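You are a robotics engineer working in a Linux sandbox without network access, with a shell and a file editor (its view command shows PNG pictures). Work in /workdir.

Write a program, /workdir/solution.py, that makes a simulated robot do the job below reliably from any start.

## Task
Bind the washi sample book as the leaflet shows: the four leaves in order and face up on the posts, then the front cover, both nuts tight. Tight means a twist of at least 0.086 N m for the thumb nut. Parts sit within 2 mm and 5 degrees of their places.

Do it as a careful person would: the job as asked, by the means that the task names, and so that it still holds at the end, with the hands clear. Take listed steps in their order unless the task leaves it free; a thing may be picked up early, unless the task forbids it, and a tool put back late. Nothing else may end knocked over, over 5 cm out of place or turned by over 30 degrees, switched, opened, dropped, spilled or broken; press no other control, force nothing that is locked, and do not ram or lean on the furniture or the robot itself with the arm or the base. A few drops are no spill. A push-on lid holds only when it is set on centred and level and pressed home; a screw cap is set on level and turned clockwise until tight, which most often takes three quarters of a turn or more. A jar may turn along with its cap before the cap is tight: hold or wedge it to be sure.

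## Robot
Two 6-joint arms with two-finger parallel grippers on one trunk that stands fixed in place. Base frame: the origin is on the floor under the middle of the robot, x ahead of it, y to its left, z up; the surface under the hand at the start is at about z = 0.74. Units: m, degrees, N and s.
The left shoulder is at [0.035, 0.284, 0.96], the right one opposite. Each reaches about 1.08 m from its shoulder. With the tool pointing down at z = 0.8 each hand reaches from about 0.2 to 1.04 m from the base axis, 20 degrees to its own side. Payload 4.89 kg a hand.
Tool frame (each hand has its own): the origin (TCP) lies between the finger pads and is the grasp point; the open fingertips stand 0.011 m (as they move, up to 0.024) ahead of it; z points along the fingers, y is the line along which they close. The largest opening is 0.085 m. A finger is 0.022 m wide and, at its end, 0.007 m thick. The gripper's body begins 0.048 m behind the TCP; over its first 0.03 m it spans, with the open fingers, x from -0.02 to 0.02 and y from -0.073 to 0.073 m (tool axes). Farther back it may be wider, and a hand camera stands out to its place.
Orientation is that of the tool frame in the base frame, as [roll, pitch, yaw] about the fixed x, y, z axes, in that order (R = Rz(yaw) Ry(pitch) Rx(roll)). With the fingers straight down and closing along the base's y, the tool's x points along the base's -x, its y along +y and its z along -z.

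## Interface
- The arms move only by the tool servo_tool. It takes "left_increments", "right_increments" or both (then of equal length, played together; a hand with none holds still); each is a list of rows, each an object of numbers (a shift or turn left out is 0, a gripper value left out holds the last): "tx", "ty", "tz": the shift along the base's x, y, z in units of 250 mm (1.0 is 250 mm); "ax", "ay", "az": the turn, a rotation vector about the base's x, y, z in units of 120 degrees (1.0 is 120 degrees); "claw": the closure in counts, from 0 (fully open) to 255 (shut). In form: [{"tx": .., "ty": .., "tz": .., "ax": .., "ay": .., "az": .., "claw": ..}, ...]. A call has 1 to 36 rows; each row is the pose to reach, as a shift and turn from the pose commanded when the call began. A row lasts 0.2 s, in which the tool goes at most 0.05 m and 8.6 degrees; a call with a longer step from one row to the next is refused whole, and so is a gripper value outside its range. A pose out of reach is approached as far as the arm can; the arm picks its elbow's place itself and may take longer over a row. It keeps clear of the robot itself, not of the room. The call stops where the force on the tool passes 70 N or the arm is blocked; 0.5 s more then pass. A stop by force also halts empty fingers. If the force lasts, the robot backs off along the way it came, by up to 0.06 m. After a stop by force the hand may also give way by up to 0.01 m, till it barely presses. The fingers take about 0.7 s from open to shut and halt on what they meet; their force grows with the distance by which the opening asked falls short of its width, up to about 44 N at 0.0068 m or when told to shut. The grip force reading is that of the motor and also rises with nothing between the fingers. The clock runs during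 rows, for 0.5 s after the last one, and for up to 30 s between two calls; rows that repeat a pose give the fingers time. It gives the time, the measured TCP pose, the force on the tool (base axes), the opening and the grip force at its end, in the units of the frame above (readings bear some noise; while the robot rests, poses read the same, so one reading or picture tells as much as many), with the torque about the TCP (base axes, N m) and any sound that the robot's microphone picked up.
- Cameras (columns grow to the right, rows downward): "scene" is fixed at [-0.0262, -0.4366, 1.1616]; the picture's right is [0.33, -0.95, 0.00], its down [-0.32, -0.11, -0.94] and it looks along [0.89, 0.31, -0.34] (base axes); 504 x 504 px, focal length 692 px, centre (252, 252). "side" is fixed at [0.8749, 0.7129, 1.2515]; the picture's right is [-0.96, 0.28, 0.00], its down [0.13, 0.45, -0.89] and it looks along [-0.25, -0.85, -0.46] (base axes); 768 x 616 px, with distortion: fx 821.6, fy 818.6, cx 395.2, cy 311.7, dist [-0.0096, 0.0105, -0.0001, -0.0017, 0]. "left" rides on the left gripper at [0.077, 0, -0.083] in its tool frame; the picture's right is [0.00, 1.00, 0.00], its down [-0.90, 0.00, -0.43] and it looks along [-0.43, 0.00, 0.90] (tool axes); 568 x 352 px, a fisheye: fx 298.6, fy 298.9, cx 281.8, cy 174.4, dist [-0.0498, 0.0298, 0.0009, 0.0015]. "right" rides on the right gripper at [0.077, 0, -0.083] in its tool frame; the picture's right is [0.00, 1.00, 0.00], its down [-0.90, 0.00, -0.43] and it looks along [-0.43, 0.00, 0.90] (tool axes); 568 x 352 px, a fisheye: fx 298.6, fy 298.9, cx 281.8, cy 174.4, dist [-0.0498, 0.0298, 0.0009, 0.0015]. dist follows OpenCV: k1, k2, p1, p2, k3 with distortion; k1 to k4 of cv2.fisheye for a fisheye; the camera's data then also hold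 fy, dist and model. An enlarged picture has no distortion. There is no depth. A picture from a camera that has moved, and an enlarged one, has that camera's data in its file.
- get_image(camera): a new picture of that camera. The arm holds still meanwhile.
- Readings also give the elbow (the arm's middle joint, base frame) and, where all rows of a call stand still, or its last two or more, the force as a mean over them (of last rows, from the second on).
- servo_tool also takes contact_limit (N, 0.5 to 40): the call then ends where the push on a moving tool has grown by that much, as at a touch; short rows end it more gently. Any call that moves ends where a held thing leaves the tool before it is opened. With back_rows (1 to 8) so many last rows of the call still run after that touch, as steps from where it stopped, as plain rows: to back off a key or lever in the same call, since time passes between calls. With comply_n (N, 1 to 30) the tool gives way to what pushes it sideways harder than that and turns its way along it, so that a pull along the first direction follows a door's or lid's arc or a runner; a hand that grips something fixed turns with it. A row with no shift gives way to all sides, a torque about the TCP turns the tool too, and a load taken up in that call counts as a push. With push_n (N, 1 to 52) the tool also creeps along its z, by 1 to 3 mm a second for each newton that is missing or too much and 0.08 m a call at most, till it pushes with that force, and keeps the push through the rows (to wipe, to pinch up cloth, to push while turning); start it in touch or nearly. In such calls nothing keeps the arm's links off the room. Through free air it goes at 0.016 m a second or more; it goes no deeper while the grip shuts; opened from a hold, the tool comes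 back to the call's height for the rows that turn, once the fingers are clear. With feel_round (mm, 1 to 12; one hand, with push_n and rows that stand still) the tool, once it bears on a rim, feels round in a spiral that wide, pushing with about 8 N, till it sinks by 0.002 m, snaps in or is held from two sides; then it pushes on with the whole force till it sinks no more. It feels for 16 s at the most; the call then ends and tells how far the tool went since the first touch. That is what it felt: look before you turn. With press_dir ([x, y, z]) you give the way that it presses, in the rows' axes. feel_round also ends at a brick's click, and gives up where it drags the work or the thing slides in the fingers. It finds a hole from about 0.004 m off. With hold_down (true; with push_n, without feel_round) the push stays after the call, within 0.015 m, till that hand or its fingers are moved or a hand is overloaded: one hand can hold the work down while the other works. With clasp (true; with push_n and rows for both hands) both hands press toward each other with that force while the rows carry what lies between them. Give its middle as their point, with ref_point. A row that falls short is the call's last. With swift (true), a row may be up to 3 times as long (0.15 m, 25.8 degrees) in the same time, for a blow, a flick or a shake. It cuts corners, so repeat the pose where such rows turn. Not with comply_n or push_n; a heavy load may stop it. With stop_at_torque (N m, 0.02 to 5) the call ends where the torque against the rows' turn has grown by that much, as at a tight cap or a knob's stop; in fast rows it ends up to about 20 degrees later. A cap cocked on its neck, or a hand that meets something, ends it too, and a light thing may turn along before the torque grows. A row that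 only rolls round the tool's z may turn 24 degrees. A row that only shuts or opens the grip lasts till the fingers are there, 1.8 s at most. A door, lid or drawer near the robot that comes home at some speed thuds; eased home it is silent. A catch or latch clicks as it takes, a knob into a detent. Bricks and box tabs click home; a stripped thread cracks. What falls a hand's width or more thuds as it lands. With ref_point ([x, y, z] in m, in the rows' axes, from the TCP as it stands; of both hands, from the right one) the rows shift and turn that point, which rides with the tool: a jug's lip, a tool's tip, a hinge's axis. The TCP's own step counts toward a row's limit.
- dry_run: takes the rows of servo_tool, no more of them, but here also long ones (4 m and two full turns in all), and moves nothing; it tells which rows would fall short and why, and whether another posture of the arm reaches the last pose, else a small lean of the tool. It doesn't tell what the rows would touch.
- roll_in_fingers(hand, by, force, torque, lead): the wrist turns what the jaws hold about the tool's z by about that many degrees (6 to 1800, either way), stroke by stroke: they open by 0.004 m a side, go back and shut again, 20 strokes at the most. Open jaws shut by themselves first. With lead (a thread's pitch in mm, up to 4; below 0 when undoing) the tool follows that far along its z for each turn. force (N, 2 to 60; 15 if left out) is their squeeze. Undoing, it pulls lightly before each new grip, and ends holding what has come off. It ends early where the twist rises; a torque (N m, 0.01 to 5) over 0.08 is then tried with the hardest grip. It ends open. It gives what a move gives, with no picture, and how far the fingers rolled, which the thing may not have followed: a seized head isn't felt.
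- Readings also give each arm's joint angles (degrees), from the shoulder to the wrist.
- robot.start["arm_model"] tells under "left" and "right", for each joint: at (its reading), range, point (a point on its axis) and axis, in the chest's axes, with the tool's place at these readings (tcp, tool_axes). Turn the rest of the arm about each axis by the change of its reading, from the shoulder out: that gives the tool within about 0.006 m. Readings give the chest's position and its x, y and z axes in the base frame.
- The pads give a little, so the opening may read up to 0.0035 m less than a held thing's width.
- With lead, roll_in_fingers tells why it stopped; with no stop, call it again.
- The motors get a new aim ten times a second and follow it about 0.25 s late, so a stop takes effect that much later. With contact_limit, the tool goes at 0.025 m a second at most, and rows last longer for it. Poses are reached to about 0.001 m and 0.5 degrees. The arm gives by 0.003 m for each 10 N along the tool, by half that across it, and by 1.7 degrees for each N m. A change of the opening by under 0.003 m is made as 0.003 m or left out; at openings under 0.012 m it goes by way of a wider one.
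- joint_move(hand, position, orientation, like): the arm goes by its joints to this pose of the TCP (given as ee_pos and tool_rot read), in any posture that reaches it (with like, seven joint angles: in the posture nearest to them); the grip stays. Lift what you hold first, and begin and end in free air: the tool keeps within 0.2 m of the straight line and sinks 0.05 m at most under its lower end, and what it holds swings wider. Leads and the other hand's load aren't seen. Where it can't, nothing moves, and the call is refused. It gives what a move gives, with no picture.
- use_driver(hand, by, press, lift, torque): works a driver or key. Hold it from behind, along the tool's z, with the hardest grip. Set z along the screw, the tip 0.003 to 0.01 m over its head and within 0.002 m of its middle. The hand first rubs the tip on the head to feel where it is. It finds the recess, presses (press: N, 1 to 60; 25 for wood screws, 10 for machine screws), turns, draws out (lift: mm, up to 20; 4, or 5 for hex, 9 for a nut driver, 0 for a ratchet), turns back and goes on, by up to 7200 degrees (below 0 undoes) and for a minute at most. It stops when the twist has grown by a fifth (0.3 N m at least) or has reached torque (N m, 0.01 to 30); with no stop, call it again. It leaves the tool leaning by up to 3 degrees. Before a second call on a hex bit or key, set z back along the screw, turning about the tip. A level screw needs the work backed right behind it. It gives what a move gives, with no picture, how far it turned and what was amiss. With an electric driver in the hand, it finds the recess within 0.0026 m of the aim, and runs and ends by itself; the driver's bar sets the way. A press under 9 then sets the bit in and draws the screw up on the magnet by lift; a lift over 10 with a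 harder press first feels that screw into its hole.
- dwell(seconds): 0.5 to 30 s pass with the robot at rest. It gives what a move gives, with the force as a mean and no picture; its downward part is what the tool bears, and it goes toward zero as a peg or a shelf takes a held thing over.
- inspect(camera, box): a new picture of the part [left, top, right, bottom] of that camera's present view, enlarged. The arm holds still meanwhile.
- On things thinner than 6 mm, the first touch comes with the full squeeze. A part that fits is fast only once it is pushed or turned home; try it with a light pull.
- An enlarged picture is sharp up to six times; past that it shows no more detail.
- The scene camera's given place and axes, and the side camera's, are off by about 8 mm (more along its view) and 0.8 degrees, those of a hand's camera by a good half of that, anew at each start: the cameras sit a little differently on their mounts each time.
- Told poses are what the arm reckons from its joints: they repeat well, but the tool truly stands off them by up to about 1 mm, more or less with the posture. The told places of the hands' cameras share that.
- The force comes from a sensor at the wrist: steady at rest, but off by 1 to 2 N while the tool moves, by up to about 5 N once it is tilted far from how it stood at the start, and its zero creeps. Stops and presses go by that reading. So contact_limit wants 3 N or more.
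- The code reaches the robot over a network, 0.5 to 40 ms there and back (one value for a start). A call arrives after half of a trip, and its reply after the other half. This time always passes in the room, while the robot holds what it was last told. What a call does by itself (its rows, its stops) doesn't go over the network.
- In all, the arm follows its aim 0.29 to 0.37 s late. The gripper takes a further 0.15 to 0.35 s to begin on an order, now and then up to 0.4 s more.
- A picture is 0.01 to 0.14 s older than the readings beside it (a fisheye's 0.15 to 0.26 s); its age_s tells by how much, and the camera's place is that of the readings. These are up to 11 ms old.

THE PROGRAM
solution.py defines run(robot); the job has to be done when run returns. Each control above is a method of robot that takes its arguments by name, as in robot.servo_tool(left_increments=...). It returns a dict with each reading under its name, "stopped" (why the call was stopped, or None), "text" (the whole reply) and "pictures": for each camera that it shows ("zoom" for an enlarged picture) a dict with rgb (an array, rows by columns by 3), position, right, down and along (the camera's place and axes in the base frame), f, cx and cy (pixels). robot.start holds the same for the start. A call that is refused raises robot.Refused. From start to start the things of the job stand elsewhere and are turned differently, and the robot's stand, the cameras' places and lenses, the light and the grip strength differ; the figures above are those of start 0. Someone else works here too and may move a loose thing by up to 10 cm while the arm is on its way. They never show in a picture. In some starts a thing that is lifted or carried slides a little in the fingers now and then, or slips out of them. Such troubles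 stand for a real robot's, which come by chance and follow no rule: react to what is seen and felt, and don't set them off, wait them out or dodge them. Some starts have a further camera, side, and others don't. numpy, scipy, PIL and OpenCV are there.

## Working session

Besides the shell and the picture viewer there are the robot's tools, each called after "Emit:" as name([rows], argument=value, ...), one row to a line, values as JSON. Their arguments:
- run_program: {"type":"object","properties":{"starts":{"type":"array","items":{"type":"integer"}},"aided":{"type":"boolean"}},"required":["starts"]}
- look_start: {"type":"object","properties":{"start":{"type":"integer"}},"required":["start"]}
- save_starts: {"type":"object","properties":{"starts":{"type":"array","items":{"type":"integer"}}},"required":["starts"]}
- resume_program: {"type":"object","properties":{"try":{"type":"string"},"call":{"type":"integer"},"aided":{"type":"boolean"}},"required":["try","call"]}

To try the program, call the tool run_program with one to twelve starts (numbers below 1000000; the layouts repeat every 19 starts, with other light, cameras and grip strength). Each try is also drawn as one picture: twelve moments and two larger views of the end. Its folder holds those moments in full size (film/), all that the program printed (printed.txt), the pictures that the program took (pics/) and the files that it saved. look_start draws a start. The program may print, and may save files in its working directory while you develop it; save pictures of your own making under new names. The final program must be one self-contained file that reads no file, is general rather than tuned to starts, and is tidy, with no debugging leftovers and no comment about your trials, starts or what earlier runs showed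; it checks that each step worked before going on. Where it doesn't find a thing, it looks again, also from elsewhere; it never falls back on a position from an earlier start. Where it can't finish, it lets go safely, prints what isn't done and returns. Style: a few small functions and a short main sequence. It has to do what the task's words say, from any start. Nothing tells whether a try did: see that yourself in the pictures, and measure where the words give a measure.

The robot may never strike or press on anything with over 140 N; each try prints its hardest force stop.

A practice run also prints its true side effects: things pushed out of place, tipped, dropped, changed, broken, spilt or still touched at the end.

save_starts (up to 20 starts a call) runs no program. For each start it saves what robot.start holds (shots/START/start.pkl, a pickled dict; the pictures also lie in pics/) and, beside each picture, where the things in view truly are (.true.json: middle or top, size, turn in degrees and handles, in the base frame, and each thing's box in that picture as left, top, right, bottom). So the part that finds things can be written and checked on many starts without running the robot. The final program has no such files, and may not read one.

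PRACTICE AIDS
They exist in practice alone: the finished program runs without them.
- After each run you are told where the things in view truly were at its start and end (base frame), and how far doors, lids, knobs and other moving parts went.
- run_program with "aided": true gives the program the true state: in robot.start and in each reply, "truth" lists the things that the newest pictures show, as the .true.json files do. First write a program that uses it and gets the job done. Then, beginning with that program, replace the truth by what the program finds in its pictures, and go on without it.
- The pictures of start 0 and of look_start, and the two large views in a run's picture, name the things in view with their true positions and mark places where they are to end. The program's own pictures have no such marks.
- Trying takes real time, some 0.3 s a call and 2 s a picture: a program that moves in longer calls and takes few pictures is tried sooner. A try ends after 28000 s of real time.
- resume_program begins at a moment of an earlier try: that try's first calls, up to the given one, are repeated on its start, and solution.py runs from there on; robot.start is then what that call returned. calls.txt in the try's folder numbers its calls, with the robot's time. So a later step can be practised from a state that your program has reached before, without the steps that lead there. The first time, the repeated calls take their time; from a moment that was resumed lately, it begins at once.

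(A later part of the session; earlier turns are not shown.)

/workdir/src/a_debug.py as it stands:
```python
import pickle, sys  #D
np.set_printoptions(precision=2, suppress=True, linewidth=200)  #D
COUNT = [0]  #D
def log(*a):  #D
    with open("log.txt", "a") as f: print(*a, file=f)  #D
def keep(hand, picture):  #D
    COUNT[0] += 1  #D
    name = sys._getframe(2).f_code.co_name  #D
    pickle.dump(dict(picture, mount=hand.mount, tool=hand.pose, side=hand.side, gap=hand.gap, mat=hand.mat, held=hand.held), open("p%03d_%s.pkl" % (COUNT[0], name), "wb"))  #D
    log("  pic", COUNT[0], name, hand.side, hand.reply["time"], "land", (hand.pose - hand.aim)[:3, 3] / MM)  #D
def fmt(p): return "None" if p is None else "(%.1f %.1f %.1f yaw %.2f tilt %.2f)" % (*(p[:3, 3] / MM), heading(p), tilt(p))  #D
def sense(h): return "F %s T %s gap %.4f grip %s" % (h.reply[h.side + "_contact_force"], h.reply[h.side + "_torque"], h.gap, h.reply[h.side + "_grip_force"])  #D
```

```bash
cd /workdir && ls && ls src && cat build.sh st.sh sl.sh && wc -l src/*.py && ./st.sh 017_start{7..18}
```

```text
__pycache__
build.sh
cat.py
dev.py
dump.py
e1.py
e2.py
e3.py
g0.py
g1.py
kin.py
lay.py
mont.py
pics
pv.py
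runs
shots
sl.sh
solution.py
src
st.sh
start0
t1.py
t2.py
t3.py
t4.py
t5.py
t6.py
v
x1.py
x2.py
xlib.py
xr.py
a_base.py
a_debug.py
b_parts.py
b_view.py
c_vision.py
d_hand.py
e_desk.py
f_sheets.py
g_nuts.py
h_main.py
#!/bin/bash
cd /workdir; cat src/a_base.py src/a_debug.py src/b_parts.py src/b_view.py src/c_vision.py src/d_hand.py src/e_desk.py src/f_sheets.py $(ls src/g_*.py 2>/dev/null) ${1:-src/h_main.py} > solution.py; python3 -m py_compile solution.py && wc -l solution.py
#!/bin/bash
# one-line-per-event summary
for d in "$@"; do echo "== $d"; python3 - $d <<'P'
import sys,re
L=open(f'/workdir/runs/{sys.argv[1]}/log.txt').read().split('\n')
o=[]
for l in L:
    if l.startswith('calib'): o.append('cal%s(%s)'%(l[6],l.split('[')[-1].split()[1] if l.split('[')[-1].split() else ''))
    elif l.startswith('plan'): w=l.split(); o.append('| %s %s%s/%s'%(w[1],w[3][0],w[4],w[5]))
    elif l.startswith('held') and '->' in l:
        a,b=[[float(x) for x in re.findall(r'-?\d+\.\d+',p)] for p in l.split('->')]
        if abs(a[4]-b[4])>1.5 or max(abs(a[i]-b[i]) for i in range(3))>1.5: o.append('slide(%.0f,%.0f,%.0fdeg)'%(b[0]-a[0],b[2]-a[2],b[4]-a[4]))
    elif l.startswith('held'):
        a=[float(x) for x in re.findall(r'-?\d+\.\d+',l)]; o.append('h(%.1f,%.1f,%.1f,%.0f)'%(a[0],a[1],a[2],a[4]))
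    elif l.startswith('lowered'): o.append('low'+l.split()[1])
    elif l.startswith('gripped thumb'): o.append('| nut')
    elif l.startswith('set sunk'): o.append('sunk'+l.split()[2])
    elif l.startswith('  turned'): w=l.split(); o.append('.' if w[2]=='False' and int(w[1])>290 else w[1]+w[2][0])
    elif l.startswith('nut over') and l.endswith('proofs 2'): o.append('seat'+l.split()[3])
    elif 'held thing left' in l: o.append('SLIP@'+l.split()[2])
    elif 'SHORT' in l: o.append('SHORT@'+l.split()[2])
    elif 'STOP' in l and 'as much as was asked' not in l and 'torque grew' not in l: o.append('STOP@'+l.split()[2])
    elif l.startswith('RECOVER'): o.append('RECOVER')
    elif l.startswith('!'): o.append(l)
print(' '.join(o).replace('. .','..').replace('. .','..'))
P
done
#!/bin/bash
# short log
grep -v '^spot\|  posts\|  pressed\|  pic' runs/$1/log.txt | sed 's/stopped in row/row/; s/the force on the tool changed.*off \[/touch off [/; s/ tilt 0.00//g; s/ hand)//' | cut -c1-${2:-170}
   52 src/a_base.py
   12 src/a_debug.py
   84 src/b_parts.py
   37 src/b_view.py
  153 src/c_vision.py
  182 src/d_hand.py
  157 src/e_desk.py
  105 src/f_sheets.py
  128 src/g_nuts.py
   16 src/h_main.py
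  926 total
== 017_start7
call(0.15) calr(0.43) | blue l0/0 low0.5 low13.9 | green l0/0 low12.2 | yellow l0/0 SLIP@157.7 RECOVER | yellow l0/0 RECOVER | yellow l0/0 SLIP@226.3 RECOVER | yellow l0/0 SLIP@255.2 RECOVER | yellow l0/0 RECOVER | yellow l0/0 RECOVER
== 017_start8
call(0.15) calr(0.16) | blue l0/0 low0.4 low0.5 low0.7 low14.3 | green r0/0 low12.8 | yellow l0/0 slide(0,2,2deg) low1.0 low12.6 | pink l0/0 low9.0 | front l0/0 low8.4 | nut h(-0.7,-0.0,19.4,0) sunk1.34 ..... 30T .. 5T 21T 28T 5T seat1.12 | nut h(-0.1,0.1,19.1,1) sunk1.61 ....... 64T 13T 12T seat0.74
== 017_start9
call(0.12) calr(0.12) | blue l0/0 SLIP@78.7 RECOVER | blue l0/0 RECOVER | blue l0/0 RECOVER | blue l0/0 RECOVER | blue l0/0 RECOVER | blue l0/0 RECOVER
== 017_start10
call(0.17) calr(0.18) | blue l180/0 low1.2 low13.8 | green l180/0 low11.5 | yellow l180/0 low10.5 | pink l180/0 low8.2 | front l180/0 low7.3 | nut h(0.2,0.0,18.9,0) sunk1.39 ....... 33T 22T 23T seat0.81 | nut h(0.4,0.1,19.5,0) sunk2.12 ....... 50T 25T 6T seat0.21
== 017_start11
call(0.18) calr(0.15) | blue l0/0 SLIP@79.5 RECOVER | blue l0/0 SLIP@109.9 RECOVER | blue l0/0 RECOVER | blue l0/0 RECOVER | blue l0/0 SLIP@211.7 RECOVER | blue l0/0 SLIP@243.8 RECOVER
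== 017_start12
call(0.2) calr(0.11) | blue l0/0 low13.4 | green r0/0 low12.8 | yellow r0/18 low11.4 | pink l180/0 low8.9 | front r0/0 low8.7 | nut h(-0.7,0.1,18.5,0) sunk1.50 ....... 10T 45F 38T 8T seat0.77 | nut h(0.1,0.0,18.8,0) sunk1.95 .... 121T .. 242T 18T 15T seat0.41
== 017_start13
call(0.24)
== 017_start14
call(0.3) calr(0.12) | blue l180/0 low13.6 | green l180/0 low12.1 | yellow l180/12 low10.9 | pink l180/0 slide(-1,2,-0deg) low1.6 low10.8 | front l180/0 low2.1 low2.0 low1.8 low2.1 RECOVER | front l180/0 low1.8 low8.7 | nut h(-0.5,-0.5,18.7,0) sunk1.98 ....... 48T 41T 10T seat0.40 | nut h(0.1,-0.5,18.0,1) sunk1.83 ....... 38T 23T 27T seat0.26
== 017_start15
call(0.11) calr(0.24) | blue l0/0 low14.3 | green r0/0 low12.5 | yellow l0/0 low10.2 | pink l0/0 low7.9 | front l0/0 low1.5 low7.6 | nut h(-0.6,-0.0,19.1,0) sunk2.03 ....... 39T 28T 35T seat0.60 | nut h(-0.3,-0.1,18.7,0) sunk1.84 ....... 59T 10T 8T seat0.09
== 017_start16
call(0.22) calr(0.12) | blue l180/0 SLIP@84.1 RECOVER | blue r180/0 RECOVER | blue r180/0 RECOVER | blue r180/0 SLIP@174.8 RECOVER | blue r180/0 RECOVER | blue r180/0 RECOVER
== 017_start17
call(0.28) calr(0.17) | blue l0/0 low14.1 | green r0/0 low12.3 | yellow l0/6 low10.2 RECOVER | yellow l180/0 | pink l0/0 low9.1 | front l0/0 low7.5 | nut h(-0.6,0.1,17.7,0) sunk1.47 127T ... 206T .. 304T 6T 8T 16T 2T seat0.98 | nut SLIP@565.4 RECOVER | nut h(-0.1,-0.3,18.4,1) sunk2.08 ....... 30T 14T 3T seat0.65
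== 017_start18
call(0.16) calr(0.15) | blue l0/0 low14.0 | green r180/0 low12.4 | yellow r180/12 low11.0 | pink l180/0 low8.8 | front l180/0 low1.6 low6.6 | nut h(0.3,0.1,19.6,0) sunk1.29 ....... 46T 44T 18T seat0.91 | nut h(-0.3,0.0,18.5,0) sunk2.10 ....... 56T 13T 10T seat0.74
```

```bash
cd /workdir && cat src/a_base.py src/a_debug.py src/b_parts.py src/b_view.py src/c_vision.py
```

```text
import cv2
import numpy as np
from scipy.spatial.transform import Rotation

MM = 0.001


def frame(at=(0, 0, 0), yaw=0.0, pitch=0.0, roll=0.0):
    pose = np.eye(4)
    pose[:3, :3] = Rotation.from_euler("xyz", [roll, pitch, yaw], degrees=True).as_matrix()
    pose[:3, 3] = at
    return pose


def screw(six):
    """The pose made of a shift (m) and a rotation vector (rad)."""
    pose = np.eye(4)
    pose[:3, :3] = Rotation.from_rotvec(six[3:6]).as_matrix()
    pose[:3, 3] = six[:3]
    return pose


def inverse(pose):
    return np.linalg.inv(pose)


def apply(pose, points):
    return np.asarray(points, float) @ pose[:3, :3].T + pose[:3, 3]


def lifted(pose, height):
    return frame((0, 0, height)) @ pose


def heading(pose):
    return np.degrees(np.arctan2(pose[1, 0], pose[0, 0]))


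def tilt(pose):
    return np.degrees(np.arccos(np.clip(abs(pose[2, 2]), 0, 1)))


def levelled(pose):
    return frame(pose[:3, 3], heading(pose))


def unit(vectors):
    return vectors / np.maximum(np.linalg.norm(vectors, axis=-1, keepdims=True), 1e-12)


def wrapped(degrees):
    return (degrees + 180) % 360 - 180
import pickle, sys  #D
np.set_printoptions(precision=2, suppress=True, linewidth=200)  #D
COUNT = [0]  #D
def log(*a):  #D
    with open("log.txt", "a") as f: print(*a, file=f)  #D
def keep(hand, picture):  #D
    COUNT[0] += 1  #D
    name = sys._getframe(2).f_code.co_name  #D
    pickle.dump(dict(picture, mount=hand.mount, tool=hand.pose, side=hand.side, gap=hand.gap, mat=hand.mat, held=hand.held), open("p%03d_%s.pkl" % (COUNT[0], name), "wb"))  #D
    log("  pic", COUNT[0], name, hand.side, hand.reply["time"], "land", (hand.pose - hand.aim)[:3, 3] / MM)  #D
def fmt(p): return "None" if p is None else "(%.1f %.1f %.1f yaw %.2f tilt %.2f)" % (*(p[:3, 3] / MM), heading(p), tilt(p))  #D
def sense(h): return "F %s T %s gap %.4f grip %s" % (h.reply[h.side + "_contact_force"], h.reply[h.side + "_torque"], h.gap, h.reply[h.side + "_grip_force"])  #D


# ---------------------------------------------------------------- the parts
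# A part's frame lies in the middle of its top face. On a sheet, x runs along it and y to its spine.

HOLES = np.array([[-45, 16, 0], [45, 16, 0]]) * MM
POST_HEIGHT = 18 * MM
MAT_COLOUR = (50, 52, 56)


def edge(start, end):
    """Points along a straight edge (mm) that has the part on its left, with their outward normals."""
    start, end = np.array(start, float), np.array(end, float)
    length = np.linalg.norm(end - start)
    way = (end - start) / length
    return [[*(start + s * way), way[1], -way[0]] for s in np.arange(2, length - 1.9, 2)]


def rim(centre, radius, count, outward=1):
    ways = [(np.cos(a), np.sin(a)) for a in np.linspace(0, 2 * np.pi, count, endpoint=False)]
    return [[centre[0] + radius * c, centre[1] + radius * s, outward * c, outward * s] for c, s in ways]


class Part:
    """Outline and colours of a part's top face; all arguments are in mm."""

    def __init__(self, name, thickness, width, sides, plain, paint, extent):
        self.name, self.thickness, self.width = name, thickness * MM, width * MM
        outline = np.array([point for side in sides for point in side])
        self.side = np.concatenate([[k] * len(side) for k, side in enumerate(sides)])
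        self.points = np.c_[outline[:, :2] * MM, np.zeros(len(outline))]
        self.normals = np.c_[outline[:, 2:], np.zeros(len(outline))]
        self.plain = np.c_[np.array(plain) * MM, np.zeros(len(plain))]
        self.paint, self.extent = paint, np.array(extent) * MM
        self.radius = np.linalg.norm(self.points, axis=1).max()

    def drawing(self, step):
        """How the part looks on the mat from above, at one pixel a step."""
        counts = 2 * np.round(self.extent / step).astype(int) + 1
        x, y = np.meshgrid(*[(np.arange(4 * n) - 2 * n + 0.5) * step / 4 / MM for n in counts])
        fine = np.full((*x.shape, 3), MAT_COLOUR, np.float32)
        for shape, colour in self.paint:
            if len(shape) == 1:
                fine[np.hypot(x, y) < shape[0]] = colour
            else:
                fine[(x > shape[0]) & (x < shape[1]) & (y > shape[2]) & (y < shape[3])] = colour
        return cv2.resize(fine, tuple(counts.tolist()), interpolation=cv2.INTER_AREA)


def sheet(name, thickness, colour, patches=(), tab=None, fore=-25, holes=True):
    paint = [((-70, 70, fore, 25), colour), *patches]
    fore_edge = edge((-70, fore), (70, fore))
    if tab is not None:
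        paint.append(((tab - 15, tab + 15, fore - 8, fore), colour))
        fore_edge = [point for point in fore_edge if abs(point[0] - tab) > 18]
        fore_edge += edge((tab - 14, fore - 8), (tab + 14, fore - 8))
    sides = [edge((70, 25), (-70, 25)), fore_edge, edge((70, fore), (70, 25)), edge((-70, 25), (-70, fore))]
    sides += [rim(hole / MM, 3.25, 12, -1) for hole in HOLES if holes]
    plain = [(x, y) for x in (-62, -34, -20, -7, 7, 20, 34, 62) for y in (11, 16, 21)]
    part = Part(name, thickness, 25 - fore, sides, plain, paint, (80, 42))
    part.tab = tab
    return part


def leaf(name, tab, colour, swatches):
    patches = [((25.8 * k - 10, 25.8 * k + 10, -21.5, 5.5), c) for k, c in enumerate(swatches, -2)]
    return sheet(name + " leaf", 2, colour, patches, tab)


BROWN = (178, 143, 91)
BACK = sheet("back cover", 3, BROWN, fore=-33, holes=False)
BLUE = leaf("blue", 51.4, (118, 174, 225),
            [(87, 141, 207), (167, 204, 233), (80, 101, 158), (198, 221, 234), (144, 146, 203)])
GREEN = leaf("green", 17.1, (124, 195, 119),
             [(79, 141, 93), (170, 209, 120), (216, 211, 92), (95, 130, 105), (213, 119, 69)])
YELLOW = leaf("yellow", -17.1, (230, 205, 95),
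              [(230, 118, 85), (236, 185, 113), (218, 92, 89), (235, 215, 135), (228, 107, 69)])
PINK = leaf("pink", -51.4, (230, 146, 177),
            [(227, 115, 153), (234, 176, 197), (215, 91, 135), (234, 198, 210), (209, 88, 133)])
FRONT = sheet("front cover", 3, BROWN, [((-55, 55, -22, 4), (222, 219, 206)), ((-54, -37, -17, -1), (187, 91, 114)),
                                        ((39, 51, -15, -3), (202, 166, 54))])
NUT = Part("thumb nut", 11, 18, [rim((0, 0), 9, 48), rim((0, 0), 2.8, 32, -1)],
           [point[:2] for point in rim((0, 0), 5.8, 12)], [((9,), (220, 175, 80)), ((2.8,), (25, 20, 10))], (14, 14))
LEAFLET_ORDER = [BLUE, GREEN, YELLOW, PINK, FRONT]


class View:
    """A picture with the pose of its camera."""

    def __init__(self, picture, pose):
        self.picture, self.pose = picture, pose
        self.rgb = cv2.GaussianBlur(np.asarray(picture["rgb"], np.float32), (0, 0), 0.7)

    def project(self, points, camera=None):
        camera = self.pose if camera is None else camera
        local = (np.asarray(points, float) - camera[:3, 3]) @ camera[:3, :3]
        flat = local[..., :2] / np.maximum(local[..., 2:], 1e-4)
        picture = self.picture
        if picture.get("model") == "fisheye":
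            radius = np.maximum(np.linalg.norm(flat, axis=-1, keepdims=True), 1e-9)
            angle = np.arctan(radius)
            flat = flat / radius * angle * np.polyval([*picture["dist"][3::-1], 1], angle ** 2)
        return flat * [picture["f"], picture.get("fy", picture["f"])] + [picture["cx"] - 0.5, picture["cy"] - 0.5]

    def holds(self, pixels):
        height, width = self.rgb.shape[:2]
        return np.all((pixels >= 1) & (pixels <= [width - 2, height - 2]), axis=-1)

    def colours(self, pixels):
        grid = np.clip(pixels, -9, 9999).astype(np.float32).reshape(-1, pixels.shape[-2], 2)
        found = cv2.remap(self.rgb, grid, None, cv2.INTER_LINEAR, borderMode=cv2.BORDER_REPLICATE)
        return found.reshape(*pixels.shape[:-1], 3)

    def plan(self, plane, half, step):
        """The picture redrawn on a plane, with columns along its x and rows along its y."""
        size = 2 * round(half / step) + 1
        ticks = (np.arange(2 * size) - size + 0.5) * step / 2
        x, y = np.meshgrid(ticks, ticks)
        pixels = self.project(apply(plane, np.dstack([x, y, 0 * x])))
        fine = np.where(self.holds(pixels)[..., None], self.colours(pixels), np.float32(MAT_COLOUR))
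        return cv2.resize(fine, (size, size), interpolation=cv2.INTER_AREA)


# ---------------------------------------------------------------- seeing parts in pictures

FREE, LEVEL = 0.05, 1e-6  # how far a fit may tilt a part (rad)


def solve(residuals, guess, spread, scale, rounds=4):
    """Robust least squares; spread tells how far each unknown may be expected to lie from zero."""
    guess, stiffness = np.array(guess, float), 1 / np.square(spread)
    for _ in range(rounds):
        errors = residuals(guess)
        slopes = np.column_stack([(residuals(guess + nudge) - errors) / 1e-6 for nudge in 1e-6 * np.eye(len(guess))])
        weights = 1 / (scale + errors ** 2 / scale) ** 2
        guess -= np.linalg.solve(slopes.T @ (weights[:, None] * slopes) + np.diag(stiffness),
                                 slopes.T @ (weights * errors) + stiffness * guess)
    return guess


def likeness(colours, own):
    """1 for the colour own, also in some shade, and 0 for a clearly different one."""
    change = np.log(colours + 15) - np.log(own + 15)
    shade = change.mean(-1)
    return np.exp(-np.square(change - shade[..., None]).sum(-1) / 0.25 ** 2 - (shade / 0.55) ** 2)


class Edges:
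    """Where a picture shows a part's own colour to end, within reach of its outline at a pose."""

    def __init__(self, view, part, pose, reach):
        pixels = view.project(apply(pose, part.points))
        along = unit(view.project(apply(pose, part.points + 1e-4 * np.cross(part.normals, [0, 0, 1]))) - pixels)
        across = along[:, ::-1] * [1, -1]
        gain = ((view.project(apply(pose, part.points + 1e-4 * part.normals)) - pixels) * across).sum(1) / 1e-4
        across *= np.sign(gain)[:, None]
        span = np.clip(reach * abs(gain), 2, 70)
        steps = np.arange(-np.ceil(span.max()) - 3, np.ceil(span.max()) + 3.1, 0.5)
        lines = pixels[:, None] + steps[:, None] * across[:, None]
        colours = sum(view.colours(lines + shift * along[:, None]) for shift in (-1.5, 0, 1.5)) / 3
        own = likeness(colours, np.median(view.colours(view.project(apply(pose, part.plain))), axis=0))
        rise = np.linalg.norm(colours[:, 8:-4] - colours[:, 4:-8], axis=-1)
        inside, outside, steps = own[:, :-12], own[:, 12:], steps[6:-6]
        peak = (rise >= np.roll(rise, 1, 1)) & (rise >= np.roll(rise, -1, 1)) & (abs(steps) < span[:, None])
        merit = peak * np.sqrt(rise) * (part is NUT or np.minimum(4 * inside, 1) * (inside > 1.3 * outside))
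        rows, best = np.arange(len(pixels)), np.clip(merit.argmax(1), 1, len(steps) - 2)
        before, top, after = (rise[rows, best + k] for k in (-1, 0, 1))
        offset = steps[best] + np.clip(0.25 * (after - before) / np.maximum(2 * top - before - after, 1e-6), -0.5, 0.5)
        found = (merit[rows, best] > 2) & view.holds(pixels)
        self.view, self.points, self.side = view, part.points[found], part.side[found]
        self.pixels, self.across = (pixels + offset[:, None] * across)[found], across[found]
        self.scale, self.gain = np.maximum(span[found] / 4, 0.7), abs(gain[found])

    def errors(self, pose, camera=None):
        return ((self.view.project(apply(pose, self.points), camera) - self.pixels) * self.across).sum(1)


def fit(view, part, pose, reach=4 * MM, rise=5 * MM, lean=FREE):
    """Moves a part's pose onto its edges. Also gives the share of each side of its outline that was seen."""
    change = np.zeros(6)
    for span in (reach, reach * 0.7, reach / 2, reach / 4, 0.7 * MM, 0.5 * MM):
        edges = Edges(view, part, pose @ screw(change), max(span, 0.5 * MM))
        change = solve(lambda x: edges.errors(pose @ screw(x)), change, [0.02, 0.02, rise, lean, lean, 0.2], edges.scale)
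    pose = pose @ screw(change)
    close = abs(edges.errors(pose)) < np.maximum(0.3 * MM * edges.gain, 0.8)
    return pose, np.bincount(edges.side[close], minlength=part.side.max() + 1) / np.bincount(part.side)


def features(rgb):
    red, green, blue = np.moveaxis(rgb, -1, 0)
    return np.dstack([(red + green + blue) / 3, red - green, (red + green) / 2 - blue]).astype(np.float32)


def match(plan, drawing):
    """Normalised correlation of a drawing with each place of a plan."""
    pattern = drawing - drawing.mean((0, 1))
    height, width = pattern.shape[:2]
    product = cv2.matchTemplate(plan, pattern / np.linalg.norm(pattern), cv2.TM_CCORR)
    variance = (cv2.blur(plan ** 2, (width, height)) - cv2.blur(plan, (width, height)) ** 2).sum(-1)
    variance = variance[height // 2:, width // 2:][:product.shape[0], :product.shape[1]]
    return product / np.sqrt((np.maximum(variance, 0) + 100) * height * width)


def search(view, part, plane, half, count=4):
    """The poses on a plane, up to half from its origin, where the picture is most like the part."""
    step = 1 * MM if part is NUT else 3 * MM
    drawing = features(part.drawing(step))
    plan = features(view.plan(plane, half + np.linalg.norm(part.extent), step))
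    size = len(plan)
    peaks = []
    for angle in [0] if part is NUT else range(0, 360, 5):
        turn = cv2.getRotationMatrix2D((size // 2, size // 2), angle, 1)
        scores = match(cv2.warpAffine(plan, turn, (size, size)), drawing)
        rows, columns = np.nonzero((scores > 0.5) & (scores == cv2.dilate(scores, np.ones((9, 9)))))
        for row, column in zip(rows, columns):
            at = (np.array([column - scores.shape[1] // 2, row - scores.shape[0] // 2, 0])) * step
            peaks.append((scores[row, column], plane @ frame(yaw=angle) @ frame(at)))
    poses = []
    for _, pose in sorted(peaks, key=lambda peak: -peak[0]):
        if len(poses) < count and all(np.linalg.norm(pose[:3, 3] - p[:3, 3]) > part.width / 2 for p in poses):
            poses.append(pose)
    return poses


def resemblance(view, part, pose):
    """The best correlation with the part's drawing close to a pose, either way round."""
    step = 1 * MM if part is NUT else 2 * MM
    drawing = features(part.drawing(step))
    plan = features(view.plan(pose, part.extent[0] + 4 * step, step))
    plan = plan[(len(plan) - len(drawing)) // 2 - 4:][:len(drawing) + 8]
    return max(match(plan, drawing).max(), match(plan[::-1, ::-1].copy(), drawing).max())


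def recognised(view, part, pose):
    rivals = [] if part is NUT else [BACK, *LEAFLET_ORDER]
    return resemblance(view, part, pose) > max([0.62, *(resemblance(view, other, pose) - 0.03 for other in rivals)])


def outlined(shares):
    """Whether enough of a part's outline was seen to trust its pose."""
    return np.sort(shares[:4])[-3:].min() > 0.5


def sharpest(view, points, normals, half):
    """The level shift of an outline that lays it on the picture's edges, and how clearly it beats other shifts."""
    def sharpness(shifts):
        inner, outer = (view.colours(view.project(points + side * 0.17 * MM * normals + shifts[:, None])) for side in (-1, 1))
        return np.sqrt(np.linalg.norm(outer - inner, axis=-1)).mean(1)

    best, margin = np.zeros(3), None
    for span, step in ((half, 0.2 * MM), (0.25 * MM, 0.05 * MM)):
        ticks = np.arange(-span, span + step / 2, step)
        shifts = best + [(x, y, 0) for x in ticks for y in ticks]
        scores = sharpness(shifts)
        best = shifts[scores.argmax()]
        margin = margin or scores.max() / np.median(scores)
    return best, margin


def find_post(view, tip, length, half=2.4 * MM):
    """Where the tip of a post is that is expected at tip and stands out by length, and how clearly it shows."""
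    away = frame(tip, np.degrees(np.arctan2(*(tip - view.pose[:3, 3])[1::-1])))
    outline = [(x, y, 0, nx, ny, 0) for x, y, nx, ny in rim((0, 0), 1.5, 24)]
    outline += [(x, y, -1.5, nx, ny, 0) for x, y, nx, ny in rim((0, 0), 2.5, 32) if nx > -0.01]
    outline += [(0, 2.5 * side, -z, 0, side, 0) for side in (-1, 1) for z in np.linspace(1.5, length / MM, 10)]
    outline = np.array(outline)
    shift, margin = sharpest(view, apply(away, outline[:, :3] * MM), outline[:, 3:] @ away[:3, :3].T, half)
    return tip + shift, margin


def find_nut(view, guess, half=4 * MM, **freedom):
    """A nut's pose close to a guess, and the shares of its rim and bore that were seen."""
    shift, _ = sharpest(view, apply(guess, NUT.points), NUT.normals @ guess[:3, :3].T, half)
    return fit(view, NUT, frame(shift) @ guess, reach=0.8 * MM, **freedom)
```

```bash
cd /workdir && cat src/d_hand.py src/e_desk.py
```

```text
# ---------------------------------------------------------------- the hands

PARKS = {"left": (0.42, 0.40, 1.02), "right": (0.38, -0.40, 1.02)}
FIRST_JOINTS = {"left": (0.06, 0.42, 0.96), "right": (0.06, -0.42, 0.96)}
FULL_REACH, FULL_TWIST = 0.808, 168
MAT_GUESS = 0.748
CARRY = 35 * MM
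WIDE, PLAY, SQUEEZE = 85 * MM, 12 * MM, 3.5 * MM


def downward(at, yaw):
    """A tool pose with the fingers down and the camera toward yaw."""
    return frame(at, yaw, 0, 180)


def finger_length(gap):
    """How far the fingertips stand ahead of the TCP."""
    return np.interp(gap / MM, [8, 18, 32, 50, 65, 85], [24.2, 24.3, 23.6, 21.2, 18.0, 11.4]) * MM


def fingertips(gap):
    return np.array([[x * 11 * MM, y * gap / 2, finger_length(gap)] for x in (-1, 1) for y in (-1, 1)])


class Hand:
    """An arm with its gripper and camera. pose is where the tool is, aim where it was sent."""

    def __init__(self, robot, side):
        self.robot, self.side = robot, side
        self.read(robot.start)
        self.aim, self.asked = self.pose, WIDE
        picture = robot.start["pictures"][side]
        camera = frame(picture["position"])
        camera[:3, :3] = Rotation.from_matrix(np.c_[picture["right"], picture["down"], picture["along"]]).as_matrix()
        self.lens, self.mount = View(picture, camera), inverse(self.pose) @ camera
        self.mat, self.stop = MAT_GUESS, ""
        self.held = self.origin = None

    def read(self, reply):
        roll, pitch, yaw = reply[self.side + "_tool_rot"]
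        self.pose = frame(reply[self.side + "_ee_pos"], yaw, pitch, roll)
        self.gap = reply[self.side + "_finger_gap"]
        self.reply = reply  #D

    def level(self, pose, height):
        """A pose laid level at a height over the mat, as this arm reckons it."""
        return frame((*pose[:2, 3], self.mat + height), heading(pose))

    def posture(self, pose):
        """How far the arm stretches for a pose, its bearing, and the last joint's twist."""
        offset = 0.134 if self.side == "left" else -0.134
        wrist = pose[:3, 3] - 0.2419 * pose[:3, 2] - FIRST_JOINTS[self.side]
        bearing = np.arctan2(wrist[1], wrist[0]) + np.arcsin(offset / max(np.hypot(*wrist[:2]), 0.14))
        across = np.array([-np.sin(bearing), np.cos(bearing), 0])
        reach = np.linalg.norm(wrist - 0.1 * unit(np.cross(pose[:3, 2], across)) + offset * across)
        return reach, np.degrees(bearing), wrapped(heading(pose) - 180 - np.degrees(bearing))

    def twisted(self, at, twist):
        """The downward pose at a point that gives the last joint this twist."""
        return downward(at, self.posture(downward(at, 0))[1] + 180 + twist)

    def strain(self, poses):
        """Grows toward the arm's limits, and is over 1 where a pose is beyond them."""
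        postures = np.array([self.posture(pose) for pose in poses])
        return max(postures[:, 0].max() / FULL_REACH, 0.5 + 0.5 * abs(postures[:, 2]).max() / FULL_TWIST)

    def path(self, goal, pace):
        """Poses from the present aim to a goal, turning the way that keeps the last joint in its range."""
        turn = sum(self.posture(goal)[1:]) - sum(self.posture(self.aim)[1:])
        if abs(wrapped(turn)) < 4:
            turn = wrapped(turn)
        rest = Rotation.from_matrix(self.aim[:3, :3].T @ (frame(yaw=-turn) @ goal)[:3, :3]).as_rotvec()
        shift = goal[:3, 3] - self.aim[:3, 3]
        rows = max(np.linalg.norm(shift) / pace, (abs(turn) + np.degrees(np.linalg.norm(rest))) / 8.3)
        speeds = np.ones(1) if rows <= 1 else np.r_[1 / 3, 2 / 3, np.ones(int(rows)), 2 / 3, 1 / 3]
        poses = []
        for share in np.cumsum(speeds) / speeds.sum():
            poses.append(frame(yaw=share * turn) @ self.aim @ screw(np.r_[0, 0, 0, share * rest]))
            poses[-1][:3, 3] = self.aim[:3, 3] + share * shift
        return poses

    def play(self, poses, gap=None, **options):
        """Goes through poses in one call; true if nothing stopped the hand."""
        rows = []
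        for pose in poses:
            turn = Rotation.from_matrix(pose[:3, :3] @ self.aim[:3, :3].T).as_rotvec(degrees=True)
            values = np.r_[(pose[:3, 3] - self.aim[:3, 3]) / 0.25, turn / 120].tolist()
            rows.append(dict(zip(("tx", "ty", "tz", "ax", "ay", "az"), values)))
        if gap is not None:
            self.asked = gap
            rows[0]["claw"] = int(np.clip((85.2 - gap / MM) / 0.3345, 0, 255))
        reply = self.robot.servo_tool(**{self.side + "_increments": rows}, **options)
        self.read(reply)
        self.stop = reply["stopped"] or ""
        arrived = not self.stop and not any("out of reach" in key for key in reply)
        self.aim = poses[-1] if arrived else self.pose
        if not arrived: log("   STOP", self.side, reply["time"], self.stop[:110] or "SHORT", "off", (self.pose[:3, 3] - poses[-1][:3, 3]) / MM, sense(self))  #D
        return arrived

    def move(self, goal, gap=None, pace=45 * MM, rest=0, **options):
        poses = self.path(goal, pace) + [goal] * rest
        return all(self.play(poses[k:k + 36], gap, **options) for k in range(0, len(poses), 36))

    def roll(self, degrees, step, lead=0.0, **options):
        """Turns clockwise about the tool's own axis, advancing by lead for each turn."""
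        angles = np.linspace(0, degrees, int(abs(degrees) / step) + 2)[1:]
        return self.play([self.aim @ frame((0, 0, lead * angle / 360), angle) for angle in angles], **options)

    def rise(self, height, pace=45 * MM):
        """Goes straight up till the TCP is at least that high."""
        if self.aim[2, 3] < height:
            self.move(lifted(self.aim, height - self.aim[2, 3]), pace=pace)

    def lower(self, depth, pace=2 * MM):
        """Goes straight down; true if it met nothing on the way."""
        start = self.aim
        free = self.move(lifted(start, -depth), pace=pace, rest=1, contact_limit=3)
        if not free:
            self.aim = lifted(start, self.pose[2, 3] - start[2, 3])
        return free

    def set_gap(self, gap):
        self.play([self.aim] * 4, gap)

    def holding(self):
        return self.gap > self.asked + 1.5 * MM

    def take(self, part, place):
        """Closes on a part that lies between the fingers and lifts it; true if it came along."""
        self.set_gap(part.width - SQUEEZE)
        self.origin, self.held = place, inverse(self.pose) @ place
        log("gripped", part.name, sense(self))  #D
        self.rise(self.aim[2, 3] + self.mat + CARRY + part.thickness - place[2, 3], 10 * MM)
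        return self.holding()

    def carry(self, goal):
        """Brings the held part to rest at a pose; true if it is still in the fingers."""
        if self.holding():
            self.move(goal @ inverse(self.held), pace=30 * MM, rest=2)
        return self.holding()

    def aim_load(self, goal):
        """Brings the held part to a pose and takes out the error with which the arm arrives."""
        self.carry(goal)
        for _ in range(3):
            error = (goal - self.pose @ self.held)[:3, 3]
            log("   aim", error / MM, "yaw %.2f" % wrapped(heading(goal) - heading(self.pose @ self.held)))  #D
            if np.linalg.norm(error[:2]) < 0.5 * MM:
                break
            self.move(frame(error * [1, 1, 0]) @ self.aim, rest=1)

    def let_go(self):
        self.set_gap(min(self.gap + PLAY, WIDE))

    def put_back(self):
        """Sets down what the hand still holds where it was picked up, and goes clear."""
        if self.holding():
            self.rise(self.aim[2, 3] + self.mat + CARRY + 10 * MM - (self.aim @ self.held)[2, 3], 10 * MM)
            self.carry(self.level(self.origin, CARRY + 10 * MM))
            self.lower((self.pose @ self.held)[2, 3] - self.origin[2, 3])
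            self.let_go()
        self.rise(self.mat + 0.08)

    def park(self):
        if np.linalg.norm(self.aim[:3, 3] - PARKS[self.side]) > 0.02:
            self.rise(self.mat + 0.11)
            self.move(downward(PARKS[self.side], 180))

    def look(self, points=None):
        """A picture by the hand's camera, enlarged round the points if some are given."""
        if points is None:
            picture = self.robot.get_image(camera=self.side)["pictures"][self.side]
        else:
            pixels = self.lens.project(points, self.pose @ self.mount)
            size = np.array(self.lens.rgb.shape[1::-1])
            low = np.clip(pixels.min(0) - 14, 0, size - 40)
            box = np.r_[low, np.clip(pixels.max(0) + 14, low + 40, size)].astype(int).tolist()
            picture = self.robot.inspect(camera=self.side, box=box)["pictures"]["zoom"]
        keep(self, picture)  #D
        return View(picture, self.pose @ self.mount)


# ---------------------------------------------------------------- finding things

SURVEYS = [("left", (0.70, 0.12, 1.02), 135), ("right", (0.52, -0.08, 1.02), 135),
           ("left", (0.62, 0.02, 1.04), 200), ("right", (0.46, -0.20, 1.04), 180),
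           ("left", (0.72, 0.20, 1.00), 100), ("right", (0.50, 0.00, 1.02), 240)]
ATTEMPTS = 6


class Unfinished(Exception):
    pass


class Desk:
    """The hands, and what is known of the things before them. book is the back cover's pose."""

    def __init__(self, robot):
        self.hands = {side: Hand(robot, side) for side in ("left", "right")}
        self.views, self.surveys = [], 0
        self.book, self.bound = None, [BACK]

    def height(self):
        """How high the top of the stack is over the mat."""
        return sum(part.thickness for part in self.bound)

    def travel(self, hand, goal, gap=WIDE):
        """Brings an empty hand to rest at a pose over the work, with the other one out of its way."""
        self.hands["left" if hand.side == "right" else "right"].park()
        hand.rise(min(goal[2, 3], hand.mat + 0.06))
        hand.move(goal, gap, rest=2)

    def survey(self):
        side, at, yaw = SURVEYS[self.surveys % len(SURVEYS)]
        self.surveys += 1
        hand = self.hands[side]
        self.travel(hand, downward(at, yaw))
        self.views.insert(0, (hand.look(), hand.mat))

    def sightings(self, part):
        """Rough poses of a part: from the wide pictures at hand, then from new ones taken elsewhere."""
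        for view, mat in self.views[:2]:
            yield from spot(view, mat, part)
        for _ in SURVEYS:
            self.survey()
            yield from spot(*self.views[0], part)


def spot(view, mat, part):
    """The places where a wide picture shows a part."""
    middle = view.pose[:2, 3] + 0.15 * unit(view.pose[:2, 2])
    poses = search(view, part, frame((*middle, mat + (3 if part is BACK else 11) * MM)), 0.42)
    log("spot", part.name, [(fmt(p), round(float(resemblance(view, part, p)), 2), bool(recognised(view, part, p))) for p in poses])  #D
    return [pose for pose in poses if recognised(view, part, pose)][:3 if part is NUT else 1]


def post_contrast(view, part, pose):
    """How much the place of each post stands out from a sheet's plain colour."""
    shafts = HOLES[:, None] + np.outer(np.arange(2, 8), [0, 0, MM])
    plain = np.median(view.colours(view.project(apply(pose, part.plain))), axis=0)
    return np.mean(1 - likeness(view.colours(view.project(apply(pose, shafts))), plain), axis=1)


def measure(view, part, guess, heights, leans=(FREE, LEVEL)):
    """A sheet's exact pose near a guess, with its top at about one of the heights, or None."""
    starts = [pose for height in heights for pose in search(view, part, frame((*guess[:2, 3], height)), 25 * MM, 1)]
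    for start in sorted(starts, key=lambda pose: -resemblance(view, part, pose)):
        for lean in leans:
            pose, shares = fit(view, part, start, lean=lean)
            log("  measure", part.name, fmt(pose), shares, "like %.2f" % resemblance(view, part, pose), recognised(view, part, pose))  #D
            if outlined(shares) and recognised(view, part, pose):
                ways = [pose, pose @ frame((0, -8 * MM, 0), 180)] if part is BACK else [pose]
                log("  posts", [post_contrast(view, part, way) for way in ways])  #D
                return max(ways, key=lambda way: post_contrast(view, part, way).sum())
    return None


def see_book(desk, hand, view, guess):
    """Takes the book's pose from its top sheet and the tips of its posts; false if it is not near the guess."""
    top = measure(view, desk.bound[-1], guess, [hand.mat + desk.height()], [LEVEL])
    if top is None or abs(top[2, 3] - hand.mat - desk.height()) > 3 * MM:
        return False
    length = BACK.thickness + POST_HEIGHT - desk.height()
    tips = apply(levelled(top), HOLES + [0, 0, length])
    for tip in tips:
        found, margin = find_post(view, tip, length)
        log("  post", (found - tip) / MM, "margin %.2f" % margin)  #D
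        if margin > 1.5 and np.linalg.norm(found - tip) < 1.5 * MM:
            tip[:] = found
    spine = frame(tips.mean(0), np.degrees(np.arctan2(*(tips[1] - tips[0])[1::-1])))
    log("  book", fmt(desk.book), "->", fmt(spine @ frame(-HOLES.mean(0) - [0, 0, POST_HEIGHT])))  #D
    desk.book = spine @ frame(-HOLES.mean(0) - [0, 0, POST_HEIGHT])
    return True


def book_viewpoint(hand, book):
    """A tool pose from which the camera sees the whole book, clear of the fingers."""
    above = hand.level(book, 64 * MM)
    poses = [above @ downward((0, 0, 0), yaw) @ frame((-45 * MM, 0, 0)) for yaw in (-90, 90)]
    return min(poses, key=lambda pose: hand.strain([pose]))


def check_book(desk, guess):
    """Looks at the book with an empty hand; true if it is near the guess."""
    hand = min(desk.hands.values(), key=lambda hand: hand.strain([book_viewpoint(hand, guess)]))
    desk.travel(hand, book_viewpoint(hand, guess))
    return see_book(desk, hand, hand.look(apply(hand.level(guess, desk.height()), 1.3 * BACK.points)), guess)


def recover(desk):
    """After a mishap: empties the hands, forgets the old wide pictures and finds the book again."""
    log("RECOVER")  #D
    for hand in desk.hands.values():
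        hand.put_back()
    desk.views = []
    return check_book(desk, desk.book) or any(check_book(desk, guess) for guess in desk.sightings(desk.bound[-1]))


def calibrate(desk, hand, guess):
    """Finds how the camera sits on a hand, and how high the mat is, by looking at the back cover from three sides
    and touching it. Gives the cover's pose, or None."""
    seen, back = [], hand.level(guess, BACK.thickness)
    for twist in (-80, 0, 80):
        above = hand.twisted(apply(hand.level(back, 63 * MM), (0, -4 * MM, 0)), twist)
        desk.travel(hand, above @ frame((-20 * MM, -35 * MM, 0)) if twist else above)
        view = hand.look(apply(back, 1.2 * BACK.points))
        back = measure(view, BACK, back, [back[2, 3]])
        if back is None:
            return None
        seen.append(Edges(view, BACK, back, 0.5 * MM))
        if not twist:
            hand.set_gap(NUT.width)
            if hand.lower(60 * MM, 3 * MM):
                return None
            height = hand.pose[2, 3] - finger_length(NUT.width)
    start = frame((*back[:2, 3], height), heading(back))

    def errors(x):
        return np.concatenate([edges.errors(start @ screw(x[6:]), edges.view.pose @ screw(x[:6])) for edges in seen])

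    x = np.zeros(12)
    for scale in (20, 5, 1, 0.5):
        x = solve(errors, x, [0.01] * 6 + [0.03, 0.03, 1e-7, 0.002, 0.002, 0.2], scale)
    log("calib", hand.side, x[:3] / MM, np.degrees(x[3:6]), fmt(start @ screw(x[6:])), np.percentile(abs(errors(x)), [50, 80, 95]))  #D
    if np.percentile(abs(errors(x)), 80) > 1.5:
        return None
    hand.mount, hand.mat = hand.mount @ screw(x[:6]), height - BACK.thickness
    return levelled(start @ screw(x[6:]))


def prepare(desk):
    for hand in desk.hands.values():
        backs = (calibrate(desk, hand, guess) for guess in desk.sightings(BACK))
        desk.book = next((back for back in backs if back is not None), None)
        if desk.book is None:
            raise Unfinished("the back cover was not found")
    desk.views = []
```

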